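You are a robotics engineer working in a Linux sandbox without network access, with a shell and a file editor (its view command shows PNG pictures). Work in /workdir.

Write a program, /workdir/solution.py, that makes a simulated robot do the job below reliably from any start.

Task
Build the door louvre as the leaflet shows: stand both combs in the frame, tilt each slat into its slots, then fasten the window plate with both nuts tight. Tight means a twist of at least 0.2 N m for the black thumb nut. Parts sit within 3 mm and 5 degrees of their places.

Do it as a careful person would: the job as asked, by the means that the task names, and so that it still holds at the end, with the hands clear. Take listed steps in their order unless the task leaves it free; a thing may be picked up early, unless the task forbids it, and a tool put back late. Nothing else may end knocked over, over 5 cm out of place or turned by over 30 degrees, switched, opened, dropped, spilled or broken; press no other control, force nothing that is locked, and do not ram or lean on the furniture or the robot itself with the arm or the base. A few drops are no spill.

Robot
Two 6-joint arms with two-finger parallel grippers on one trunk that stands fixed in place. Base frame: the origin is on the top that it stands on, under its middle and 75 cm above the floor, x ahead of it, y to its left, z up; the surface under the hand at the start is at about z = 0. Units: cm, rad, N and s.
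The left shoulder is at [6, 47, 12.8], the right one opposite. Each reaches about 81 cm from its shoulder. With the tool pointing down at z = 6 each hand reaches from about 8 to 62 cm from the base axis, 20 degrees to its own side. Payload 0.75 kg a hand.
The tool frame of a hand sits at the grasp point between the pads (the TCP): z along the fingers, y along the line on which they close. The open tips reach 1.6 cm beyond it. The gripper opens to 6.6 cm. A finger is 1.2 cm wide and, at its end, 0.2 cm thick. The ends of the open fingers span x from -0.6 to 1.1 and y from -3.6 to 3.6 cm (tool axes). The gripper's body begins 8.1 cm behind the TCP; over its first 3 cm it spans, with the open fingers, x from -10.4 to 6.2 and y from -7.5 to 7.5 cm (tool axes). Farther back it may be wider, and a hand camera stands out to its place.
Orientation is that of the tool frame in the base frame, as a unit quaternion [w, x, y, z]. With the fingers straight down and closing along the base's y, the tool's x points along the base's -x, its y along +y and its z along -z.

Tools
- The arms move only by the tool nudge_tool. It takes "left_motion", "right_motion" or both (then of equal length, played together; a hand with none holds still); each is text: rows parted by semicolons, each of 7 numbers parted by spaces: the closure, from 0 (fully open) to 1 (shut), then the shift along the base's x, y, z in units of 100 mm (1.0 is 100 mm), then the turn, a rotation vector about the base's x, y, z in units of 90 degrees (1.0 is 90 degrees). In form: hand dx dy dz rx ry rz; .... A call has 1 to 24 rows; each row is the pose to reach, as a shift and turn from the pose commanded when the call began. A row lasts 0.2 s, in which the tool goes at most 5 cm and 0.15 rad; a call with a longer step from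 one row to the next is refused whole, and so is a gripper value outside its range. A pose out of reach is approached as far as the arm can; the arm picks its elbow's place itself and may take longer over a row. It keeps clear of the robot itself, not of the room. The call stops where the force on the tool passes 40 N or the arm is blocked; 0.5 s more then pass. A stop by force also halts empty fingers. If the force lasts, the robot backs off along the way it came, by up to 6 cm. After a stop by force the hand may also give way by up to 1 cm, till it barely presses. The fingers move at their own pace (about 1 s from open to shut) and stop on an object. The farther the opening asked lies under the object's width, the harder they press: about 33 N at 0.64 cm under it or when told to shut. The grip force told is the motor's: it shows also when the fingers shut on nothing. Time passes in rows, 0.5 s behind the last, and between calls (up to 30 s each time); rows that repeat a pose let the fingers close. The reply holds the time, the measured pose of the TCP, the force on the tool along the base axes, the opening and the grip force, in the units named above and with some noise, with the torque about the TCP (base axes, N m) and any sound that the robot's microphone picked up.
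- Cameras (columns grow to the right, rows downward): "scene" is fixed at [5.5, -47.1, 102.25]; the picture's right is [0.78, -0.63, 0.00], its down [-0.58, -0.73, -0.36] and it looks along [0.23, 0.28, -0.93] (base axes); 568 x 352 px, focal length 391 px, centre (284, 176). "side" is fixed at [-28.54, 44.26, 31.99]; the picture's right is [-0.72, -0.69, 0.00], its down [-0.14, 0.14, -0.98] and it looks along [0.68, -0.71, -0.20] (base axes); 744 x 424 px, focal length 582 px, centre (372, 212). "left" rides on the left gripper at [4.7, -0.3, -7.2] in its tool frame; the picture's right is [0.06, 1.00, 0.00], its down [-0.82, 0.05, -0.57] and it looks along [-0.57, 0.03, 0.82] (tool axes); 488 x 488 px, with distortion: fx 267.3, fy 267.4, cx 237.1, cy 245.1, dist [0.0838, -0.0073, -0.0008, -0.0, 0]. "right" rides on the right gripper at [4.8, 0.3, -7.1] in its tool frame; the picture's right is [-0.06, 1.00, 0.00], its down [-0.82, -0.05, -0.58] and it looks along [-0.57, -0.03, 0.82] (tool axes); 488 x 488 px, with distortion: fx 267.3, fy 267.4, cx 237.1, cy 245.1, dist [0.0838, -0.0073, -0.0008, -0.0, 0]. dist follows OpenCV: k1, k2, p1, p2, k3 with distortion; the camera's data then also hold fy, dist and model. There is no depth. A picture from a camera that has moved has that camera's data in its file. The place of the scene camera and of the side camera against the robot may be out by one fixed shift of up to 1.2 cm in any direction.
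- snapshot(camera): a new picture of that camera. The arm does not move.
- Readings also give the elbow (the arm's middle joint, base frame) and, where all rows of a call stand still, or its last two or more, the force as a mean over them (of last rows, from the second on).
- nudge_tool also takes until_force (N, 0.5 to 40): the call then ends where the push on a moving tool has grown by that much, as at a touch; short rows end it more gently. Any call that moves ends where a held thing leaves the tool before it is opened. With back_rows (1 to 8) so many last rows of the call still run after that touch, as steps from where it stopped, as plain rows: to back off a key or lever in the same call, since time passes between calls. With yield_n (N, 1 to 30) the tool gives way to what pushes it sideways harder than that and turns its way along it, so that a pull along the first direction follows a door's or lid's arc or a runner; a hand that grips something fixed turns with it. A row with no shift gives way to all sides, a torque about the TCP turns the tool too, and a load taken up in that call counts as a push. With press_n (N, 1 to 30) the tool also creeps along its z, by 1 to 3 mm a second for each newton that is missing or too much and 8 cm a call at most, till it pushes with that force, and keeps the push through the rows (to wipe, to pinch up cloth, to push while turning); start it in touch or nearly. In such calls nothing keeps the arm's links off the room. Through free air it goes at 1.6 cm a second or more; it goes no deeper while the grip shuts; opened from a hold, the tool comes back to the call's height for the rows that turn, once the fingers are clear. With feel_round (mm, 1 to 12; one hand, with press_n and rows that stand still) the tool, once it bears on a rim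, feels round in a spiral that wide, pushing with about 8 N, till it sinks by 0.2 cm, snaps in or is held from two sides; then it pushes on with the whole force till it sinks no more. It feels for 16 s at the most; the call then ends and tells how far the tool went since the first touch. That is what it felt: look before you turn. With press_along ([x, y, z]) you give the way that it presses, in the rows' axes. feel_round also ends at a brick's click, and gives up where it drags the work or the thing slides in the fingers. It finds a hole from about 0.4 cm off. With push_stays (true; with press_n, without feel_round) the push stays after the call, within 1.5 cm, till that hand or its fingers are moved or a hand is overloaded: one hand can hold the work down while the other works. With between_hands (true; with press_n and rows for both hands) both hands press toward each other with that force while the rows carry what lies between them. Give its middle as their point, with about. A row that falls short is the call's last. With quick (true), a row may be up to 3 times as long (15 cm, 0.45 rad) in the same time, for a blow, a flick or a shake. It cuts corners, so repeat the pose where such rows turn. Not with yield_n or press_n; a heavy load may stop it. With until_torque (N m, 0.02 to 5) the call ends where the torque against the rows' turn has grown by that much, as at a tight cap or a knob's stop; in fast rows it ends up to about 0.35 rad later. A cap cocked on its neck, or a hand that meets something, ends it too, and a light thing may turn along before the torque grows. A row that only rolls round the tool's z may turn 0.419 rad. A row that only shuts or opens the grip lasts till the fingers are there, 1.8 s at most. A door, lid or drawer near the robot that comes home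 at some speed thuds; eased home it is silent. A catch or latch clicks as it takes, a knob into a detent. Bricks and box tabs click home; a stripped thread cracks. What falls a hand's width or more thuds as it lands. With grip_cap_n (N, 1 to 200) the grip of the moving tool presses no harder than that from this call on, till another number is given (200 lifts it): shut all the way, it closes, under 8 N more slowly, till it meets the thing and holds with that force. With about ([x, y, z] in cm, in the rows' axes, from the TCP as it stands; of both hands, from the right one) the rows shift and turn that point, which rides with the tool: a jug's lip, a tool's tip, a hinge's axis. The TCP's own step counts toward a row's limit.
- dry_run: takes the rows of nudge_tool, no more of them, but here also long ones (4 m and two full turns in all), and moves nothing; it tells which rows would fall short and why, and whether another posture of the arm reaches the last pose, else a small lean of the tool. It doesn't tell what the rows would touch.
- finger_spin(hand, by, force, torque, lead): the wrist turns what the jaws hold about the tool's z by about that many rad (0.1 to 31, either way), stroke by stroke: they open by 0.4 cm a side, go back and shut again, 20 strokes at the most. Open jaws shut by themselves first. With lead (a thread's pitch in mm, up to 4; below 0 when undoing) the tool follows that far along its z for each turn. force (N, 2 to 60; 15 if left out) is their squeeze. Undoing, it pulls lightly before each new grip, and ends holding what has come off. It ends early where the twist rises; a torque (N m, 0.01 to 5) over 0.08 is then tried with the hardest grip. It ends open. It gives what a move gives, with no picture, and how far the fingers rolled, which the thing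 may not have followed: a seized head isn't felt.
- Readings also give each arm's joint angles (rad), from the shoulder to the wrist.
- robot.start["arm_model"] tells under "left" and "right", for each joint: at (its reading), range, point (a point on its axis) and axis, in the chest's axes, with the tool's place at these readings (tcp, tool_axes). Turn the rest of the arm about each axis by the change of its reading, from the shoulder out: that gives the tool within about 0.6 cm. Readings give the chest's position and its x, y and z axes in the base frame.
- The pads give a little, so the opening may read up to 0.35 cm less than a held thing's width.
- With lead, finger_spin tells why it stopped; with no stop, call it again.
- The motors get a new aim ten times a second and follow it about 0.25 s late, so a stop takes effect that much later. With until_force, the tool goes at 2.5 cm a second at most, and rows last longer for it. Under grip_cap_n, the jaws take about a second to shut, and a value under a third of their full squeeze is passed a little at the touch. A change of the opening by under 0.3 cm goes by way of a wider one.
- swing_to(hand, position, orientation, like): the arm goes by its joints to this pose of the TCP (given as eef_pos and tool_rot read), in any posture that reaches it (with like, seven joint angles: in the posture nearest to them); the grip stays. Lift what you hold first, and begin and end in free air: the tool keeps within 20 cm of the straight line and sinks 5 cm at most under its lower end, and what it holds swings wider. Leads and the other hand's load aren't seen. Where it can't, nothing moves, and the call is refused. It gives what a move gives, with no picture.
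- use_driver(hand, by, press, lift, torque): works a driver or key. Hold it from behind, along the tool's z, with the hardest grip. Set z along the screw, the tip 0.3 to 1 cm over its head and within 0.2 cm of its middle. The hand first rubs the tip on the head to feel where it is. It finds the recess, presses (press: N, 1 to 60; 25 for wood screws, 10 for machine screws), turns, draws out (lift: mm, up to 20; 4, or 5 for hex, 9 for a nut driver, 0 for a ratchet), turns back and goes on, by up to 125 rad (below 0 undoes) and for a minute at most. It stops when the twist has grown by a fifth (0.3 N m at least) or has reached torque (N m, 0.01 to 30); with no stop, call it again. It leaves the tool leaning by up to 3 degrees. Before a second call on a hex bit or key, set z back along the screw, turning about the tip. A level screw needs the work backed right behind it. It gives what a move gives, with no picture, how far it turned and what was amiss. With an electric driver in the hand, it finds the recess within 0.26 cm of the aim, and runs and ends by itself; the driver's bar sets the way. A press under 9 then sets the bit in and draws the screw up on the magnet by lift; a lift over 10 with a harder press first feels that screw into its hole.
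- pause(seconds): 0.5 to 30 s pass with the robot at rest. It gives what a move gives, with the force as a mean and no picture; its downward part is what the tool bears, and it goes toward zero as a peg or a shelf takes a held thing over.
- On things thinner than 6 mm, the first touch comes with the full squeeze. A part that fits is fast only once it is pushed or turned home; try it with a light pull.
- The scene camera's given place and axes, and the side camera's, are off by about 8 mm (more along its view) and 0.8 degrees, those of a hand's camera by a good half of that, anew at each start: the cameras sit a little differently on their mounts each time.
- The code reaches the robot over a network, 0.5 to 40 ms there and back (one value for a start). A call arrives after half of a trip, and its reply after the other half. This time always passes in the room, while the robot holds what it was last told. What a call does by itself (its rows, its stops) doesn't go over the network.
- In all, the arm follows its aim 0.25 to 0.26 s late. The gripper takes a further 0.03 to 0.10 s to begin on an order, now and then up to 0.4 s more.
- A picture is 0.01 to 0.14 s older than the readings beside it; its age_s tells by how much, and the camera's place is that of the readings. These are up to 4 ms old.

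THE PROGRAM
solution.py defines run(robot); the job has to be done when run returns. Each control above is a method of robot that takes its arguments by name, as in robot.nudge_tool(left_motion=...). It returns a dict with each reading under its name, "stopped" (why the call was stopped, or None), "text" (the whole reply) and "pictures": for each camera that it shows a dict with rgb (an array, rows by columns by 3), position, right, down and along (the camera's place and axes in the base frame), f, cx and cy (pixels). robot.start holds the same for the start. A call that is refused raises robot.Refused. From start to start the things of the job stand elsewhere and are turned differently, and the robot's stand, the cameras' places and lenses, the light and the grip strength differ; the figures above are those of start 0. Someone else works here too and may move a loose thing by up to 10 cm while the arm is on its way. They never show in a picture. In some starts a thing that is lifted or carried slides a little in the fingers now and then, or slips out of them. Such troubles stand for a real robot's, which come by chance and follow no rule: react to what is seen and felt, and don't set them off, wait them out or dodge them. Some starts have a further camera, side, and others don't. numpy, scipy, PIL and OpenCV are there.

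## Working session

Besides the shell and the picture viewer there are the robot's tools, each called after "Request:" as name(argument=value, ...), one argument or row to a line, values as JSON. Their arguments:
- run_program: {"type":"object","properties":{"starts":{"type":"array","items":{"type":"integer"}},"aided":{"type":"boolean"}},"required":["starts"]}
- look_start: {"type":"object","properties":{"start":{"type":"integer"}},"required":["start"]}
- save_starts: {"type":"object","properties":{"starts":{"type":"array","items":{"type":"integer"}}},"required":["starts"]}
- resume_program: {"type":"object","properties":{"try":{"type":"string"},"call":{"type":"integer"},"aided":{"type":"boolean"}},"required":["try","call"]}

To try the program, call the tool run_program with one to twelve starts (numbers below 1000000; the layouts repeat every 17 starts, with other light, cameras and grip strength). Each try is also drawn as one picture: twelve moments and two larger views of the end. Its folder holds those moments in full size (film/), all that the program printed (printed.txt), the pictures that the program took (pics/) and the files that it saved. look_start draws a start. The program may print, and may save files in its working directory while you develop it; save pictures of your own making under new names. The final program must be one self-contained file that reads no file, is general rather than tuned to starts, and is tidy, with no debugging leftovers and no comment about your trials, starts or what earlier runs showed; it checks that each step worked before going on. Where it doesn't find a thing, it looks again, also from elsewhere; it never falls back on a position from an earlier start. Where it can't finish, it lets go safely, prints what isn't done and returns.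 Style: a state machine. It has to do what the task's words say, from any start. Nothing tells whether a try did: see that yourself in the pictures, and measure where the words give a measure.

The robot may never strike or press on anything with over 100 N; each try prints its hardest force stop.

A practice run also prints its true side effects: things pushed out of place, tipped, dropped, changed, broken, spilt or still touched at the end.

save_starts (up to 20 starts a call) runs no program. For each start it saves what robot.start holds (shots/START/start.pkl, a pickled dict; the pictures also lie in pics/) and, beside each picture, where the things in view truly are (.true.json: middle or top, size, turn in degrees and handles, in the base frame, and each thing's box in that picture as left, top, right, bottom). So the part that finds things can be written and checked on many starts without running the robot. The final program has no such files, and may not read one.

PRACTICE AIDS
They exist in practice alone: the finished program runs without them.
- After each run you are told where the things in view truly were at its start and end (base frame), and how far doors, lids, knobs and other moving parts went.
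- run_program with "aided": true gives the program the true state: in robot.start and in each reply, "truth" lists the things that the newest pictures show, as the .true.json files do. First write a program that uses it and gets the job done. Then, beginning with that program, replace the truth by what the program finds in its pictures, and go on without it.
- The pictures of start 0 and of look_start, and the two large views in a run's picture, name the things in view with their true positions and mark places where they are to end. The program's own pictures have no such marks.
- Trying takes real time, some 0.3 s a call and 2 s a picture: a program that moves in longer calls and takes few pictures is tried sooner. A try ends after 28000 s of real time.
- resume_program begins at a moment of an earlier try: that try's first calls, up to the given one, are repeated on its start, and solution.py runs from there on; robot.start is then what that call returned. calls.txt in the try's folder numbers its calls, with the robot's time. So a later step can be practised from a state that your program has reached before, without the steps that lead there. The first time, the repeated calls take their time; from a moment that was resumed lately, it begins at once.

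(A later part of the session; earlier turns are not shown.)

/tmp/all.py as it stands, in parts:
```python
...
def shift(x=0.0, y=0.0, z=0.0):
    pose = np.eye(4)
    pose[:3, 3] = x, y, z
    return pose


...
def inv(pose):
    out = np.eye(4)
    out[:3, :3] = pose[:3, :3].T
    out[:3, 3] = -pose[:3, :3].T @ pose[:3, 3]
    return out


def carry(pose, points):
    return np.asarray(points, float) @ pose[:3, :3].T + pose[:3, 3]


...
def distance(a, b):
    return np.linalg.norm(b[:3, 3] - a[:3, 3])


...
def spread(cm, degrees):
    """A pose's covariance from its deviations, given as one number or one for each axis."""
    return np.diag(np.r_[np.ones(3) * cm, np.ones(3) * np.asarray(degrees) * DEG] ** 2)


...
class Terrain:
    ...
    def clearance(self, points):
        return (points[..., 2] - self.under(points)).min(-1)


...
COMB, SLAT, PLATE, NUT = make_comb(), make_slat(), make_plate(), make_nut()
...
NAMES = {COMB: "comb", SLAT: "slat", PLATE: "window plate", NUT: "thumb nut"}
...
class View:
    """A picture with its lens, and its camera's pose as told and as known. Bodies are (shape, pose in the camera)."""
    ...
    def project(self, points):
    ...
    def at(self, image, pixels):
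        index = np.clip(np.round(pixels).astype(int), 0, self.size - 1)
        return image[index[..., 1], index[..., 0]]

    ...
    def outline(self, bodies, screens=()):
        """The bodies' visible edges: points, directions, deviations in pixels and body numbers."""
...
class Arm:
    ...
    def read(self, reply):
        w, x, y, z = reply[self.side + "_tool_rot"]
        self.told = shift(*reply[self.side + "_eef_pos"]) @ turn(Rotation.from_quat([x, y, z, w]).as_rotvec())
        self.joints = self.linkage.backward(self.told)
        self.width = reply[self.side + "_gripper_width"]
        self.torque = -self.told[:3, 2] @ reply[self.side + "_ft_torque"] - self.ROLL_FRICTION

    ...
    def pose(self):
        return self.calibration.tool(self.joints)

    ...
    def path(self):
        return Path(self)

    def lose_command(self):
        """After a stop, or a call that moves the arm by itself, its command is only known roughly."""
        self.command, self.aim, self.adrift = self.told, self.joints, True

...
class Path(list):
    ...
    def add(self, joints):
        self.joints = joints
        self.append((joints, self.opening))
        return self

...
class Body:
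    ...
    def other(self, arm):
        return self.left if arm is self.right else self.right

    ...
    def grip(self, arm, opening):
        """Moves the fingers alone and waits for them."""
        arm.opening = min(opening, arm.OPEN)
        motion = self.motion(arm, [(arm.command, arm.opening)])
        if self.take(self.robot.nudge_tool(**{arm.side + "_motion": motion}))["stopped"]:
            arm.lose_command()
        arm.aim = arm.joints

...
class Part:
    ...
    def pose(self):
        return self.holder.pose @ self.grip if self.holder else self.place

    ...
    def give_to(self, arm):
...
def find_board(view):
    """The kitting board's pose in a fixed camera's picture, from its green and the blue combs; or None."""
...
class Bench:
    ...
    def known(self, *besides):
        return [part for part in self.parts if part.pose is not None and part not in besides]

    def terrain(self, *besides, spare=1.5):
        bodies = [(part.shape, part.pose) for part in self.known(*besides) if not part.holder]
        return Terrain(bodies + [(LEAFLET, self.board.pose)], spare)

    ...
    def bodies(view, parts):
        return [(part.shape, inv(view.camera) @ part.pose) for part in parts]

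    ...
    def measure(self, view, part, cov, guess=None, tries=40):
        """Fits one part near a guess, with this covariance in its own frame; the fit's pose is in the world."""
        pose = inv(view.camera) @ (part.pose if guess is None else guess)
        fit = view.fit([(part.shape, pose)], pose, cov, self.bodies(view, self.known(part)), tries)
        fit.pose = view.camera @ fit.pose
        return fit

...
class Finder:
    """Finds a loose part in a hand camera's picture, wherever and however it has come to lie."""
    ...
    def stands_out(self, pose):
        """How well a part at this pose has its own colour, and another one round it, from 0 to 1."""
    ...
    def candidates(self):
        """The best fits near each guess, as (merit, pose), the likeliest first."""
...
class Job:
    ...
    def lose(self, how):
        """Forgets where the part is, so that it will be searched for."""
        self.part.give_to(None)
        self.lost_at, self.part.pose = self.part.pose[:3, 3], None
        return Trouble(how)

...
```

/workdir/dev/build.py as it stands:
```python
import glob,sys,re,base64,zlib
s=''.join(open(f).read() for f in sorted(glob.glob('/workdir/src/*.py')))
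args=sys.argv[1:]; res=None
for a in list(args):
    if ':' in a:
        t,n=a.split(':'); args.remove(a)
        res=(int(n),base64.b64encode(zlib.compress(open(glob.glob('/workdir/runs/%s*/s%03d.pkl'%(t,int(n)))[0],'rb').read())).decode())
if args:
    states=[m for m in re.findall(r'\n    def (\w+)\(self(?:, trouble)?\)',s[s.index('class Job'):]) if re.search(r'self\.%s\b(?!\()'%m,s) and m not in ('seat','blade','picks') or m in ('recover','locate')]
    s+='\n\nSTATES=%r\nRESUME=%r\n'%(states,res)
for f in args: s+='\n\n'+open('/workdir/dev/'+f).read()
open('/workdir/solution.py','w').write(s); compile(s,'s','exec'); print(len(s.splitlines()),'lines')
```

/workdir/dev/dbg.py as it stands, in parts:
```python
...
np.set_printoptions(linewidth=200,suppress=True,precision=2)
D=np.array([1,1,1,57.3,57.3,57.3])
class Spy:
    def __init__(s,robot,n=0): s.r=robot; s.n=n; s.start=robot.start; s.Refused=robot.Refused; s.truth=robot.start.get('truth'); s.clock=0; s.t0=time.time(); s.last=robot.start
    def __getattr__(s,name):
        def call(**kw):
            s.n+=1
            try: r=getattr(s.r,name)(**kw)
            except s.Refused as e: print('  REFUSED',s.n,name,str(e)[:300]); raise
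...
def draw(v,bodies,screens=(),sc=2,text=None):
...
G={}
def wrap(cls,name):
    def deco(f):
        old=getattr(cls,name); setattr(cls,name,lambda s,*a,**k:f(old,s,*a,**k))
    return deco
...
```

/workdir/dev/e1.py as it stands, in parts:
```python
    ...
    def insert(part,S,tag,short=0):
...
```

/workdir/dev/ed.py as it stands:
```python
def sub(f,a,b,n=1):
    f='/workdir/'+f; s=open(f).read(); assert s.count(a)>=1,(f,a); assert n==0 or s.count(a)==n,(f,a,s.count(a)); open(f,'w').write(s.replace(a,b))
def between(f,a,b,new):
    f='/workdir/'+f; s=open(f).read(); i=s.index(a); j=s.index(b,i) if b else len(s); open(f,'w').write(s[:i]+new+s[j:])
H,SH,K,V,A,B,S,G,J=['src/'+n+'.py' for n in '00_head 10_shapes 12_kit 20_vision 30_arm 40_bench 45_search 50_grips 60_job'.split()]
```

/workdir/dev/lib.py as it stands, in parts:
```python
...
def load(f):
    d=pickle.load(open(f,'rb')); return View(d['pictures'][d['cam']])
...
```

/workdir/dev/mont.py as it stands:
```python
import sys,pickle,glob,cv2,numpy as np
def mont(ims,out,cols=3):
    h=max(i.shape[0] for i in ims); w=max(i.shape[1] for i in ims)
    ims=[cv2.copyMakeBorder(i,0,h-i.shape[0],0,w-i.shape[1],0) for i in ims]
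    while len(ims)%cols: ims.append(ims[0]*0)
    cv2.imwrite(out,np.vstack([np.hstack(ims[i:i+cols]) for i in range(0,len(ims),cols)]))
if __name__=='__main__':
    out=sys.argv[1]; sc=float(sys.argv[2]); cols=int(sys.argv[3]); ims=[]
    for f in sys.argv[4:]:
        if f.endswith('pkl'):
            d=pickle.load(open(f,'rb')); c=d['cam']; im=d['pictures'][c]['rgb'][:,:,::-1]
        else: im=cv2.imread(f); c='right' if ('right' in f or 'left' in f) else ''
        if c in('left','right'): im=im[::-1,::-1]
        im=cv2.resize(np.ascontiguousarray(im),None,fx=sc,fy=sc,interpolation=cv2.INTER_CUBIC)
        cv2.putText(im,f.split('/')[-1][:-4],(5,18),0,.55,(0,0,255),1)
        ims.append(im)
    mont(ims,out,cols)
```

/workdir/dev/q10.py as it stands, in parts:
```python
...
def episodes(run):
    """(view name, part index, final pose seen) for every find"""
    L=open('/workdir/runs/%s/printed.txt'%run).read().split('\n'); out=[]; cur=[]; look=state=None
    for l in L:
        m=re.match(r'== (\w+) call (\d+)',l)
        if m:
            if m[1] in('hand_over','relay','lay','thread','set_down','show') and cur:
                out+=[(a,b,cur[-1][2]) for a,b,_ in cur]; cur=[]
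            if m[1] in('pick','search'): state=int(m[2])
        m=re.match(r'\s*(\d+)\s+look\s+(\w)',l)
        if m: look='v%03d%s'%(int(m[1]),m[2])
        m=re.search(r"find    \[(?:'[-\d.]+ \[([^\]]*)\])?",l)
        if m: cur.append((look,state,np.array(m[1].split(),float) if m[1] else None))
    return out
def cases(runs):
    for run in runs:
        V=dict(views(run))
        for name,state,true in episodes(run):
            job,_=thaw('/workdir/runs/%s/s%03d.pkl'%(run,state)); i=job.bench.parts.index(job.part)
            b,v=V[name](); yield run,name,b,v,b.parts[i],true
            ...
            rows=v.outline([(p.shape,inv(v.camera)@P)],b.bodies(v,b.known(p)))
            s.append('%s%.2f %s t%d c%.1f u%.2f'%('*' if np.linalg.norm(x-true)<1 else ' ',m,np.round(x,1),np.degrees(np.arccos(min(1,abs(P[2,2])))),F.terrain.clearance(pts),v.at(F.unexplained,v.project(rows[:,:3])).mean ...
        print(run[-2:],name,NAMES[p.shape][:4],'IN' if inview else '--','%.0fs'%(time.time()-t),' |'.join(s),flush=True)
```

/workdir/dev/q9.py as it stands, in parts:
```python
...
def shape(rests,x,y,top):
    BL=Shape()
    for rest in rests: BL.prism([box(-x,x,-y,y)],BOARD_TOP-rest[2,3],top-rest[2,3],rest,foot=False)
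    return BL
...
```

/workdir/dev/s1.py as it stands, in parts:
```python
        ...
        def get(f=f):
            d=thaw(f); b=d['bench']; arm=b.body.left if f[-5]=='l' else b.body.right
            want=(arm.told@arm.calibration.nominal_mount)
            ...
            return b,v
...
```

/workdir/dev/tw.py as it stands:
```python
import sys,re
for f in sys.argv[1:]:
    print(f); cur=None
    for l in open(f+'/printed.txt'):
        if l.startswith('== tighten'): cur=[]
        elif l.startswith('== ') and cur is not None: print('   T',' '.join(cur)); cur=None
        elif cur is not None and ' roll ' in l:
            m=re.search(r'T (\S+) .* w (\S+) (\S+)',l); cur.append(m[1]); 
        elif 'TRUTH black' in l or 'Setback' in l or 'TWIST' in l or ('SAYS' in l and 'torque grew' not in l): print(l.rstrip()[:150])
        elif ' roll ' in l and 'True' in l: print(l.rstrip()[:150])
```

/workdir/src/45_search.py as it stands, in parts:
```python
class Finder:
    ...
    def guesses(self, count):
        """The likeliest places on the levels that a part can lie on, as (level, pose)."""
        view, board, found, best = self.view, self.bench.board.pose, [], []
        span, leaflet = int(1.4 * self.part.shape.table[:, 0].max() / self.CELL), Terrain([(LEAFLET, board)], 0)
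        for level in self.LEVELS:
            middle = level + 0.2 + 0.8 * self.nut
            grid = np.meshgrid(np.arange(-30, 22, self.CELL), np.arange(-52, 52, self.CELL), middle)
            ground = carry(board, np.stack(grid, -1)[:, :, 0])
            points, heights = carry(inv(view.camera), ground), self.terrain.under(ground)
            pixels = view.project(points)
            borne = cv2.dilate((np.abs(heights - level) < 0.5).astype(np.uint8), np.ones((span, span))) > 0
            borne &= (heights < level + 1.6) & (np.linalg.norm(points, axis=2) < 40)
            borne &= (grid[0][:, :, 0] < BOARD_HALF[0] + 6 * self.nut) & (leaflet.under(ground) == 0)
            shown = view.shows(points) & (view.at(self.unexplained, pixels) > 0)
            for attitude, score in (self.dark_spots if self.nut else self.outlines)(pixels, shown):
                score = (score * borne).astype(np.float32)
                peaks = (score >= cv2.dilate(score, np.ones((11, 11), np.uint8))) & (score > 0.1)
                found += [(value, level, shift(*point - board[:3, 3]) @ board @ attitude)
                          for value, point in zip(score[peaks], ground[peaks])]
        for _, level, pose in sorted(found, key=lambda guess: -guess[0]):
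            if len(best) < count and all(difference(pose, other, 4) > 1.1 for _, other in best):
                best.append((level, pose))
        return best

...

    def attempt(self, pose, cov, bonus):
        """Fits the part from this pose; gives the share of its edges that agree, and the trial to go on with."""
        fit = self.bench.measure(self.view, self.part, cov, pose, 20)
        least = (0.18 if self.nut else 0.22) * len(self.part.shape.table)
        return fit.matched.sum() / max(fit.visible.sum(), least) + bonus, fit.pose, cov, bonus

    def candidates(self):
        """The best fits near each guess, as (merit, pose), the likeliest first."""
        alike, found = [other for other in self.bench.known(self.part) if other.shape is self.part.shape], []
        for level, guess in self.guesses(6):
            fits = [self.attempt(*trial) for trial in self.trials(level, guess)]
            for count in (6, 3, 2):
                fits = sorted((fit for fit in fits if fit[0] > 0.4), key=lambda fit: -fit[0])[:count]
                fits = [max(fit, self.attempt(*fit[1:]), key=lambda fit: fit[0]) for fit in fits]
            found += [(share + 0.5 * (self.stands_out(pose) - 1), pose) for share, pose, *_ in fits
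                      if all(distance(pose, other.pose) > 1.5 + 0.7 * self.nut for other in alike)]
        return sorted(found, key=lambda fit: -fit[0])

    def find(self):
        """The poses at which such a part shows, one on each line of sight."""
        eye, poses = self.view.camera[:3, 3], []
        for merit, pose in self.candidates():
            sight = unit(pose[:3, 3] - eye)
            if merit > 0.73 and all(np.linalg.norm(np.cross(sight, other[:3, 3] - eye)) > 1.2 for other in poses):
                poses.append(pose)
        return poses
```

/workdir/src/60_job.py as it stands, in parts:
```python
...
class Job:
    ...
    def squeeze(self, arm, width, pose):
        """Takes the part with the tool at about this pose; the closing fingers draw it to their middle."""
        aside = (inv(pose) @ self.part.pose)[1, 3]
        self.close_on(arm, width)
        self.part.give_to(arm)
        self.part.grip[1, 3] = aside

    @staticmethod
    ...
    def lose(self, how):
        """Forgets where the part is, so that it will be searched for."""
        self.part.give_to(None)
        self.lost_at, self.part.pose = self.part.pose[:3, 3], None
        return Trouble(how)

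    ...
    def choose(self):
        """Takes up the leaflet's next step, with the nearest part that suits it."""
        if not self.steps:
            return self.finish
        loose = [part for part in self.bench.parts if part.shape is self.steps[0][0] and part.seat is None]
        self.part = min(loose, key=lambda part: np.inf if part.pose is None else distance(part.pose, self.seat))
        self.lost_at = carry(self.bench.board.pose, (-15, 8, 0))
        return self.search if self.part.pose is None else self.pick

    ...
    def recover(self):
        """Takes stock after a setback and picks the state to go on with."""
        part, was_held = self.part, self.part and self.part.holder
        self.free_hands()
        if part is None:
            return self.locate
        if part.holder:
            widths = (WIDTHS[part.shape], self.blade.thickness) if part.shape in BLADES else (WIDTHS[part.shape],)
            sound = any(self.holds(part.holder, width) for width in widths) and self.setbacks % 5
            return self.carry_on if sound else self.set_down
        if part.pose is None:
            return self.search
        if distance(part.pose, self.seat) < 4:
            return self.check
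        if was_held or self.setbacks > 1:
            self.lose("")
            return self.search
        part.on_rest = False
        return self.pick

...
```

```bash
cd /workdir/dev; cat > q11.py <<'EOF'
from q10 import *
ims=[]
for run,name,b,v,p,true in cases(['021_start57']):
    if name not in sys.argv[1:]: continue
    F=Finder(b,v,p); r=F.candidates(); K=shift(36.2,-24.5)@inv(b.board.pose)
    r=[c for c in r if abs(F.terrain.clearance(carry(c[1],p.shape.table[:,:3])))<1 and c[1][2,3]<1]
    for m,P in r[:1]:
        f=b.measure(v,p,spread(.01,.01),P,0); print(name,m,f.share,f.matched.sum(),F.stands_out(P))
    ims.append(cv2.resize(draw(v,[(p.shape,inv(v.camera)@r[0][1])],sc=2,text=name),(600,600),interpolation=cv2.INTER_AREA))
mont(ims,'/workdir/v/a.png',3)
EOF
python3 q11.py v190r v194r v254r v220r v234r v242r
```

```text
v190r 0.8116883116883117 1.0 45.0 1.0
v194r 0.7058441558441558 0.8174603174603174 103.0 0.7767676767676768
v220r 0.6832140554480981 0.7636363636363637 42.0 0.7712765957446809
v234r 0.731553003110792 0.7452830188679245 79.0 0.8592964824120602
v242r 0.6400185048112509 0.7321428571428571 41.0 0.7357512953367875
v254r 0.2631414339697874 0.48717948717948717 38.0 0.5519238935806005
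```

View /workdir/v/a.png

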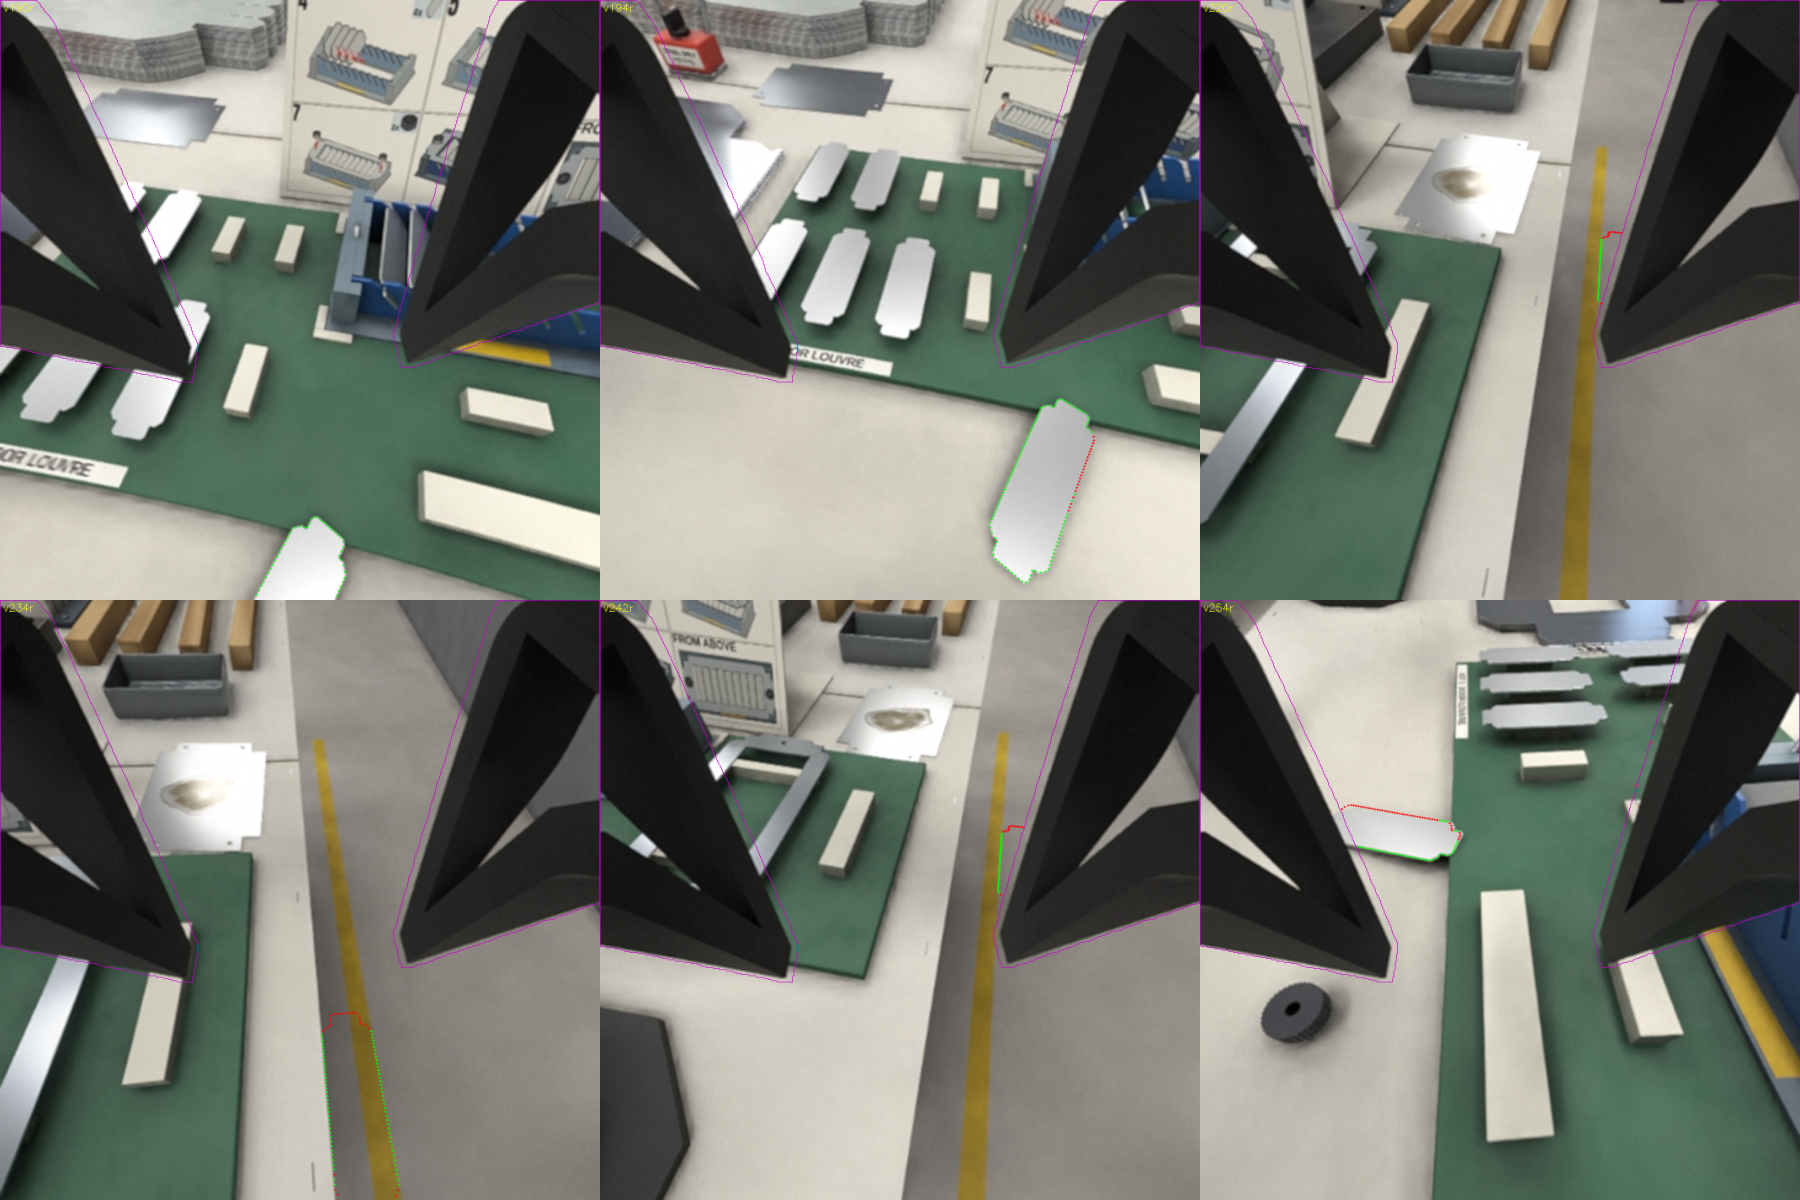

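```bash
cd /workdir; cat > /tmp/e.py <<'EOF'
import sys; sys.path.insert(0,'/workdir/dev')
from ed import *
sub(S,'np.arange(-52, 52, self.CELL)','np.arange(-44, 52, self.CELL)')
sub(S,'''    def attempt(self''','''    def oddness(self, pose):
        """How much speaks against a flat part at this pose: it floats or is sunk in, or its edges are other things'."""
        view, shape = self.view, self.part.shape
        rows = view.outline([(shape, inv(view.camera) @ pose)], self.bench.bodies(view, self.bench.known(self.part)))
        own = view.at(self.unexplained, view.project(rows[:, :3])).sum() / max(len(rows), 1)
        floating = abs(self.terrain.clearance(carry(pose, shape.table[:, :3])))
        return 0.8 * max(0.85 - own, 0) + 0.3 * max(floating - 0.3, 0)

    def attempt(self''')
sub(S,'''            found += [(share + 0.5 * (self.stands_out(pose) - 1), pose) for share, pose, *_ in fits
                      if all(distance(pose, other.pose) > 1.5 + 0.7 * self.nut for other in alike)]
''','''            for share, pose, *_ in fits:
                if all(distance(pose, other.pose) > 1.5 + 0.7 * self.nut for other in alike):
                    against = 0.5 * (1 - self.stands_out(pose)) + (0.1 if self.nut else self.oddness(pose))
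                    found.append((share - against, pose))
''')
sub(S,'merit > 0.73','merit > 0.63')
sub(J,'''        """Forgets where the part is, so that it will be searched for."""
        self.part.give_to(None)
        self.lost_at, self.part.pose = self.part.pose[:3, 3], None
''','''        """Forgets where the part is, so that it will be searched for from where it surely was last."""
        self.part.give_to(None)
        self.lost_at, self.part.pose = self.part.pose[:3, 3] if self.lost_at is None else self.lost_at, None
''')
sub(J,'''        self.part.grip[1, 3] = aside
''','''        self.part.grip[1, 3], self.lost_at = aside, None
''')
sub(J,'''        self.lost_at = carry(self.bench.board.pose, (-15, 8, 0))
''','''        self.lost_at = carry(self.bench.board.pose, (-15, 8, 0)) if self.part.pose is None else None
''')
sub(J,'''        self.lost_at, self.part.pose = self.part.pose[:3, 3], None
        self.rounds += 1''','''        self.lose("")
        self.rounds += 1''')
EOF
python3 /tmp/e.py; awk 'length>120' src/*.py; cd dev; sed -i 's/ t%d c%.1f u%.2f/ t%d c%.1f u%.2f/; s/r\[:4\]:/r[:2]:/' q10.py; python3 q10.py 021_start57 021_start52 021_start54 020_start25 021_start55 | awk '{ if ($4=="IN" || $6+0>0.5 || $6 ~ /\*/) print }'
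```

```text
57 v025r comb IN 5s *1.00 [ 25.  -24.4   2.8] t0 c-0.0 u0.94 | 0.18 [ 27.1 -24.6   2.9] t0 c0.1 u0.85
57 v027r comb IN 5s *0.98 [ 25.  -24.4   2.8] t0 c-0.1 u0.96 | 0.68 [ 25.  -28.7   2.9] t0 c0.0 u0.96
57 v190r slat -- 4s *0.81 [ 17.5 -11.7   0.8] t4 c-0.1 u0.98 | 0.22 [28.3 -1.   2.9] t0 c-0.1 u0.89
57 v194r slat IN 3s *0.71 [ 17.5 -11.7   0.7] t7 c-0.2 u1.00 |*0.42 [ 17.5 -11.8   0.2] t0 c-1.1 u1.00
57 v196r slat -- 3s  0.53 [ 48.9 -21.7   6.3] t0 c0.1 u0.79 | 0.52 [ 49.2 -21.4   6.1] t2 c-0.1 u0.81
57 v206r slat -- 3s  0.52 [ 48.9 -21.5   6.3] t0 c0.1 u0.79 | 0.48 [ 49.1 -21.4   6.2] t0 c-0.0 u0.79
57 v214r slat -- 3s  0.52 [ 36.  -58.6   2.7] t14 c-0.6 u0.42 | 0.50 [ 36.  -58.7   2.5] t13 c-0.6 u0.42
57 v222r slat -- 4s  0.51 [ 35.7 -58.3   3.5] t19 c-0.0 u0.48 | 0.44 [ 35.8 -58.5   3. ] t18 c-0.5 u0.46
57 v226r slat -- 5s  0.58 [ 35.6 -59.5   2.8] t16 c-0.7 u0.74 | 0.21 [ 35.7 -59.    1.4] t10 c-1.9 u0.98
57 v234r slat -- 4s  0.52 [ 35.5 -59.4   2.6] t10 c-0.6 u0.63 | 0.35 [ 35.5 -59.4   2.9] t0 c0.1 u0.95
57 v252r slat -- 5s  0.53 [ 48.8 -21.7   6.3] t0 c0.1 u0.79 | 0.51 [ 49.1 -21.4   6.1] t1 c-0.1 u0.79
57 v254r slat IN 6s  0.11 [28.3 -3.4  2.9] t0 c-0.1 u0.82 |*0.07 [ 17.1 -11.2   0.2] t7 c-0.9 u0.96
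57 v257l slat -- 5s *0.90 [ 17.4 -11.9   0.6] t5 c-0.2 u1.00 |*0.33 [ 17.2 -12.2   0.2] t0 c-1.1 u1.00
57 v260r slat IN 6s *0.85 [ 17.5 -11.7   0.7] t7 c-0.1 u1.00 |*0.85 [ 17.5 -11.7   0.7] t7 c-0.1 u1.00
52 v148r slat IN 6s *1.02 [28.5 -7.2  2.9] t0 c0.1 u0.88 |*1.02 [28.5 -7.2  2.9] t0 c0.1 u0.88
52 v151l slat IN 6s *1.04 [28.5 -7.2  2.9] t0 c0.1 u0.97 |*1.00 [28.5 -7.2  2.8] t0 c0.0 u0.98
54 v057r comb IN 10s *1.04 [ 36.  -59.    2.9] t0 c0.0 u0.92 |*0.99 [ 36.  -59.    2.8] t0 c-0.1 u0.92
54 v059r comb IN 9s *1.04 [ 36.  -59.    2.9] t0 c0.0 u0.96 |*1.00 [ 36.  -59.    2.8] t0 c-0.0 u0.96
54 v318r slat IN 5s *0.99 [20.4 -7.7  1. ] t11 c-0.2 u0.98 |*0.99 [20.4 -7.7  1. ] t11 c-0.2 u0.98
54 v320l slat IN 6s *1.00 [20.3 -7.7  1. ] t11 c-0.2 u1.00 |*1.00 [20.3 -7.7  1. ] t11 c-0.2 u1.00
25 v306r slat IN 6s *1.00 [22.7 -5.6  1.4] t0 c0.1 u0.98 |*0.98 [22.8 -5.6  1.3] t0 c-0.0 u0.99
25 v308l slat IN 5s *1.04 [22.7 -5.7  1.4] t0 c0.1 u0.99 |*1.00 [22.7 -5.7  1.3] t1 c-0.1 u0.99
55 v312r wind IN 5s *0.78 [ 42.4 -24.5   7.4] t0 c-0.1 u0.69 | 0.06 [ 42.5 -23.    6.3] t0 c-1.1 u0.75
```

```bash
cd /workdir/dev; cat > q12.py <<'EOF'
from lib import *
for s in range(17):
    d=pickle.load(open(f'../shots/{s}/start.pkl','rb')); out=[]
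    for cam in ('scene','side'):
        if cam not in d['pictures']: continue
        v=View(d['pictures'][cam]); L=[]; old=View.fit
        def fit(s,*a,**k): f=old(s,*a,**k); L.append(f); return f
        View.fit=fit; B=find_board(v); View.fit=old
        out.append('%s %s %.2f %d'%(cam,None if B is None else np.round(np.r_[B[:2,3],np.degrees(np.arctan2(B[1,0],B[0,0]))],1),L[-1].share,L[-1].matched.sum()))
    print(s,*out,flush=True)
EOF
python3 q12.py
```

```text
0 scene [ 33.2 -24.6   0.5] 0.71 2742 side [ 40.3 -30.4   0.9] 0.49 1728
1 scene [ 36.5 -24.    0.2] 0.75 2813 side [ 35.7 -24.2  -0.1] 0.85 3021
2 scene [ 34.9 -24.5   0. ] 0.80 3086 side [ 36.1 -24.8  -0.1] 0.86 3164
3 scene [ 36.9 -24.4   0.7] 0.77 3000 side [ 36.3 -23.3   0.2] 0.74 2635
4 scene [ 38.  -24.1  -0.3] 0.75 2942 side [ 35.9 -25.1  -0.3] 0.79 2784
5 scene [ 35.5 -26.3  -0.3] 0.74 2852 side [ 36.8 -24.7   0.2] 0.87 3099
6 scene [ 35.5 -24.2  -0.3] 0.73 2829 side [ 35.5 -23.2  -0. ] 0.73 2456
7 scene [ 36.1 -23.2  -0.1] 0.69 2667 side [ 37.9 -27.2   1.8] 0.48 1705
8 scene [ 37.5 -27.1   0.3] 0.72 2761 side [ 36.9 -24.7   0.1] 0.74 2734
9 scene [ 35.8 -24.1   0.2] 0.72 2755 side [ 36.1 -25.7  -0.1] 0.83 3068
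10 scene [ 37.8 -23.9  -0.4] 0.74 2831 side [ 37.4 -24.1   0.2] 0.86 3073
11 scene [ 36.6 -25.    1. ] 0.66 2537 side [ 36.  -24.7  -0.5] 0.87 3172
12 scene [ 35.4 -28.2   0.2] 0.78 3019 side [ 37.5 -27.8   0.8] 0.75 2750
13 scene [ 34.6 -22.9  -0.5] 0.70 2728 side [ 35.9 -23.9   0.2] 0.83 2922
14 scene [ 38.1 -25.1  -0.5] 0.71 2738 side [ 35.5 -24.3  -1. ] 0.61 2150
15 scene [ 36.4 -23.7   0.1] 0.72 2801 side [ 35.2 -23.2  -0.1] 0.87 3092
16 scene [ 35.9 -23.2  -0.5] 0.79 3051 side [ 35.3 -23.4   0.4] 0.84 2947
```

```bash
cd /workdir/dev; python3 - <<'EOF'
s=open('dbg.py').read()
s=s.replace("D=np.array([1,1,1,57.3,57.3,57.3])\n","""D=np.array([1,1,1,57.3,57.3,57.3])
_print=print
def print(*a):
    t=' '.join(map(str,a)); open('log.txt','a').write(t+'\\n')
    if t.startswith(('Setback','END','Not done','The louvre','INJECT')): _print(t[:110])
""",1)
open('dbg.py','w').write(s)
EOF
cat > inj.py <<'EOF'
P_DROP={COMB:.5,SLAT:.22,PLATE:.8,NUT:.6}
@wrap(Job,'squeeze')
def _(old,s,arm,width,pose):
    old(s,arm,width,pose)
    rng=G.setdefault('rng',np.random.default_rng(int(abs(G['r'].start['left_eef_pos'][0])*100+abs(G['r'].start['right_eef_pos'][1])*1e4)))
    key=len(s.steps); first=G['state']=='pick'
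    G['drop']=None
    if key not in G.setdefault('dropped',set()) and G['state'] in('pick','hand_over') and rng.random()<(P_DROP[s.part.shape] if first else .03):
        G['drop']=dict(arm=arm,key=key,skip=1 if first else 0,part=rng.uniform(.05,.95),name=NAMES[s.part.shape],state=G['state'])
@wrap(Body,'play')
def _(old,s,*paths,**o):
    d=G.get('drop'); mine=[p for p in paths if d and p.arm is d['arm'] and len(p)]
    if not mine or not d['arm'].load or (d['state']=='hand_over' and G['state'] not in('stand','slot')): return old(s,*paths,**o)
    if d['skip']: d['skip']-=1; return old(s,*paths,**o)
    G['drop']=None; G['dropped'].add(d['key']); p=mine[0]; arm=p.arm; k=int(len(p)*d['part']); w=min(arm.width+1.2,6.6)
    for q in paths: del q[k+2:]
    p[k:]=[(j,w) for j,_ in p[k:]]
    old(s,*paths,**o); s.grip(arm,w); s.grip(arm,0)
    K=shift(36.2,-24.5)@inv(G['job'].bench.board.pose)
    print('INJECT',d['name'],arm.side,d['state'],'at',np.round(carry(K,arm.load.pose[:3,3]),1),'w',arm.width)
    for q in paths: q.arm.lose_command()
    return None
_begin=begin
def begin(robot):
    job,state=_begin(robot); G['job']=job; return job,state
EOF
sed -i 's/printed.txt/log.txt/' tw.py; sed -i "s#'/workdir/runs/%s/printed.txt'%run#(glob.glob('/workdir/runs/%s/log.txt'%run)+['/workdir/runs/%s/printed.txt'%run])[0]#" q10.py
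python3 build.py dbg.py inj.py
```

```text
2161 lines
```

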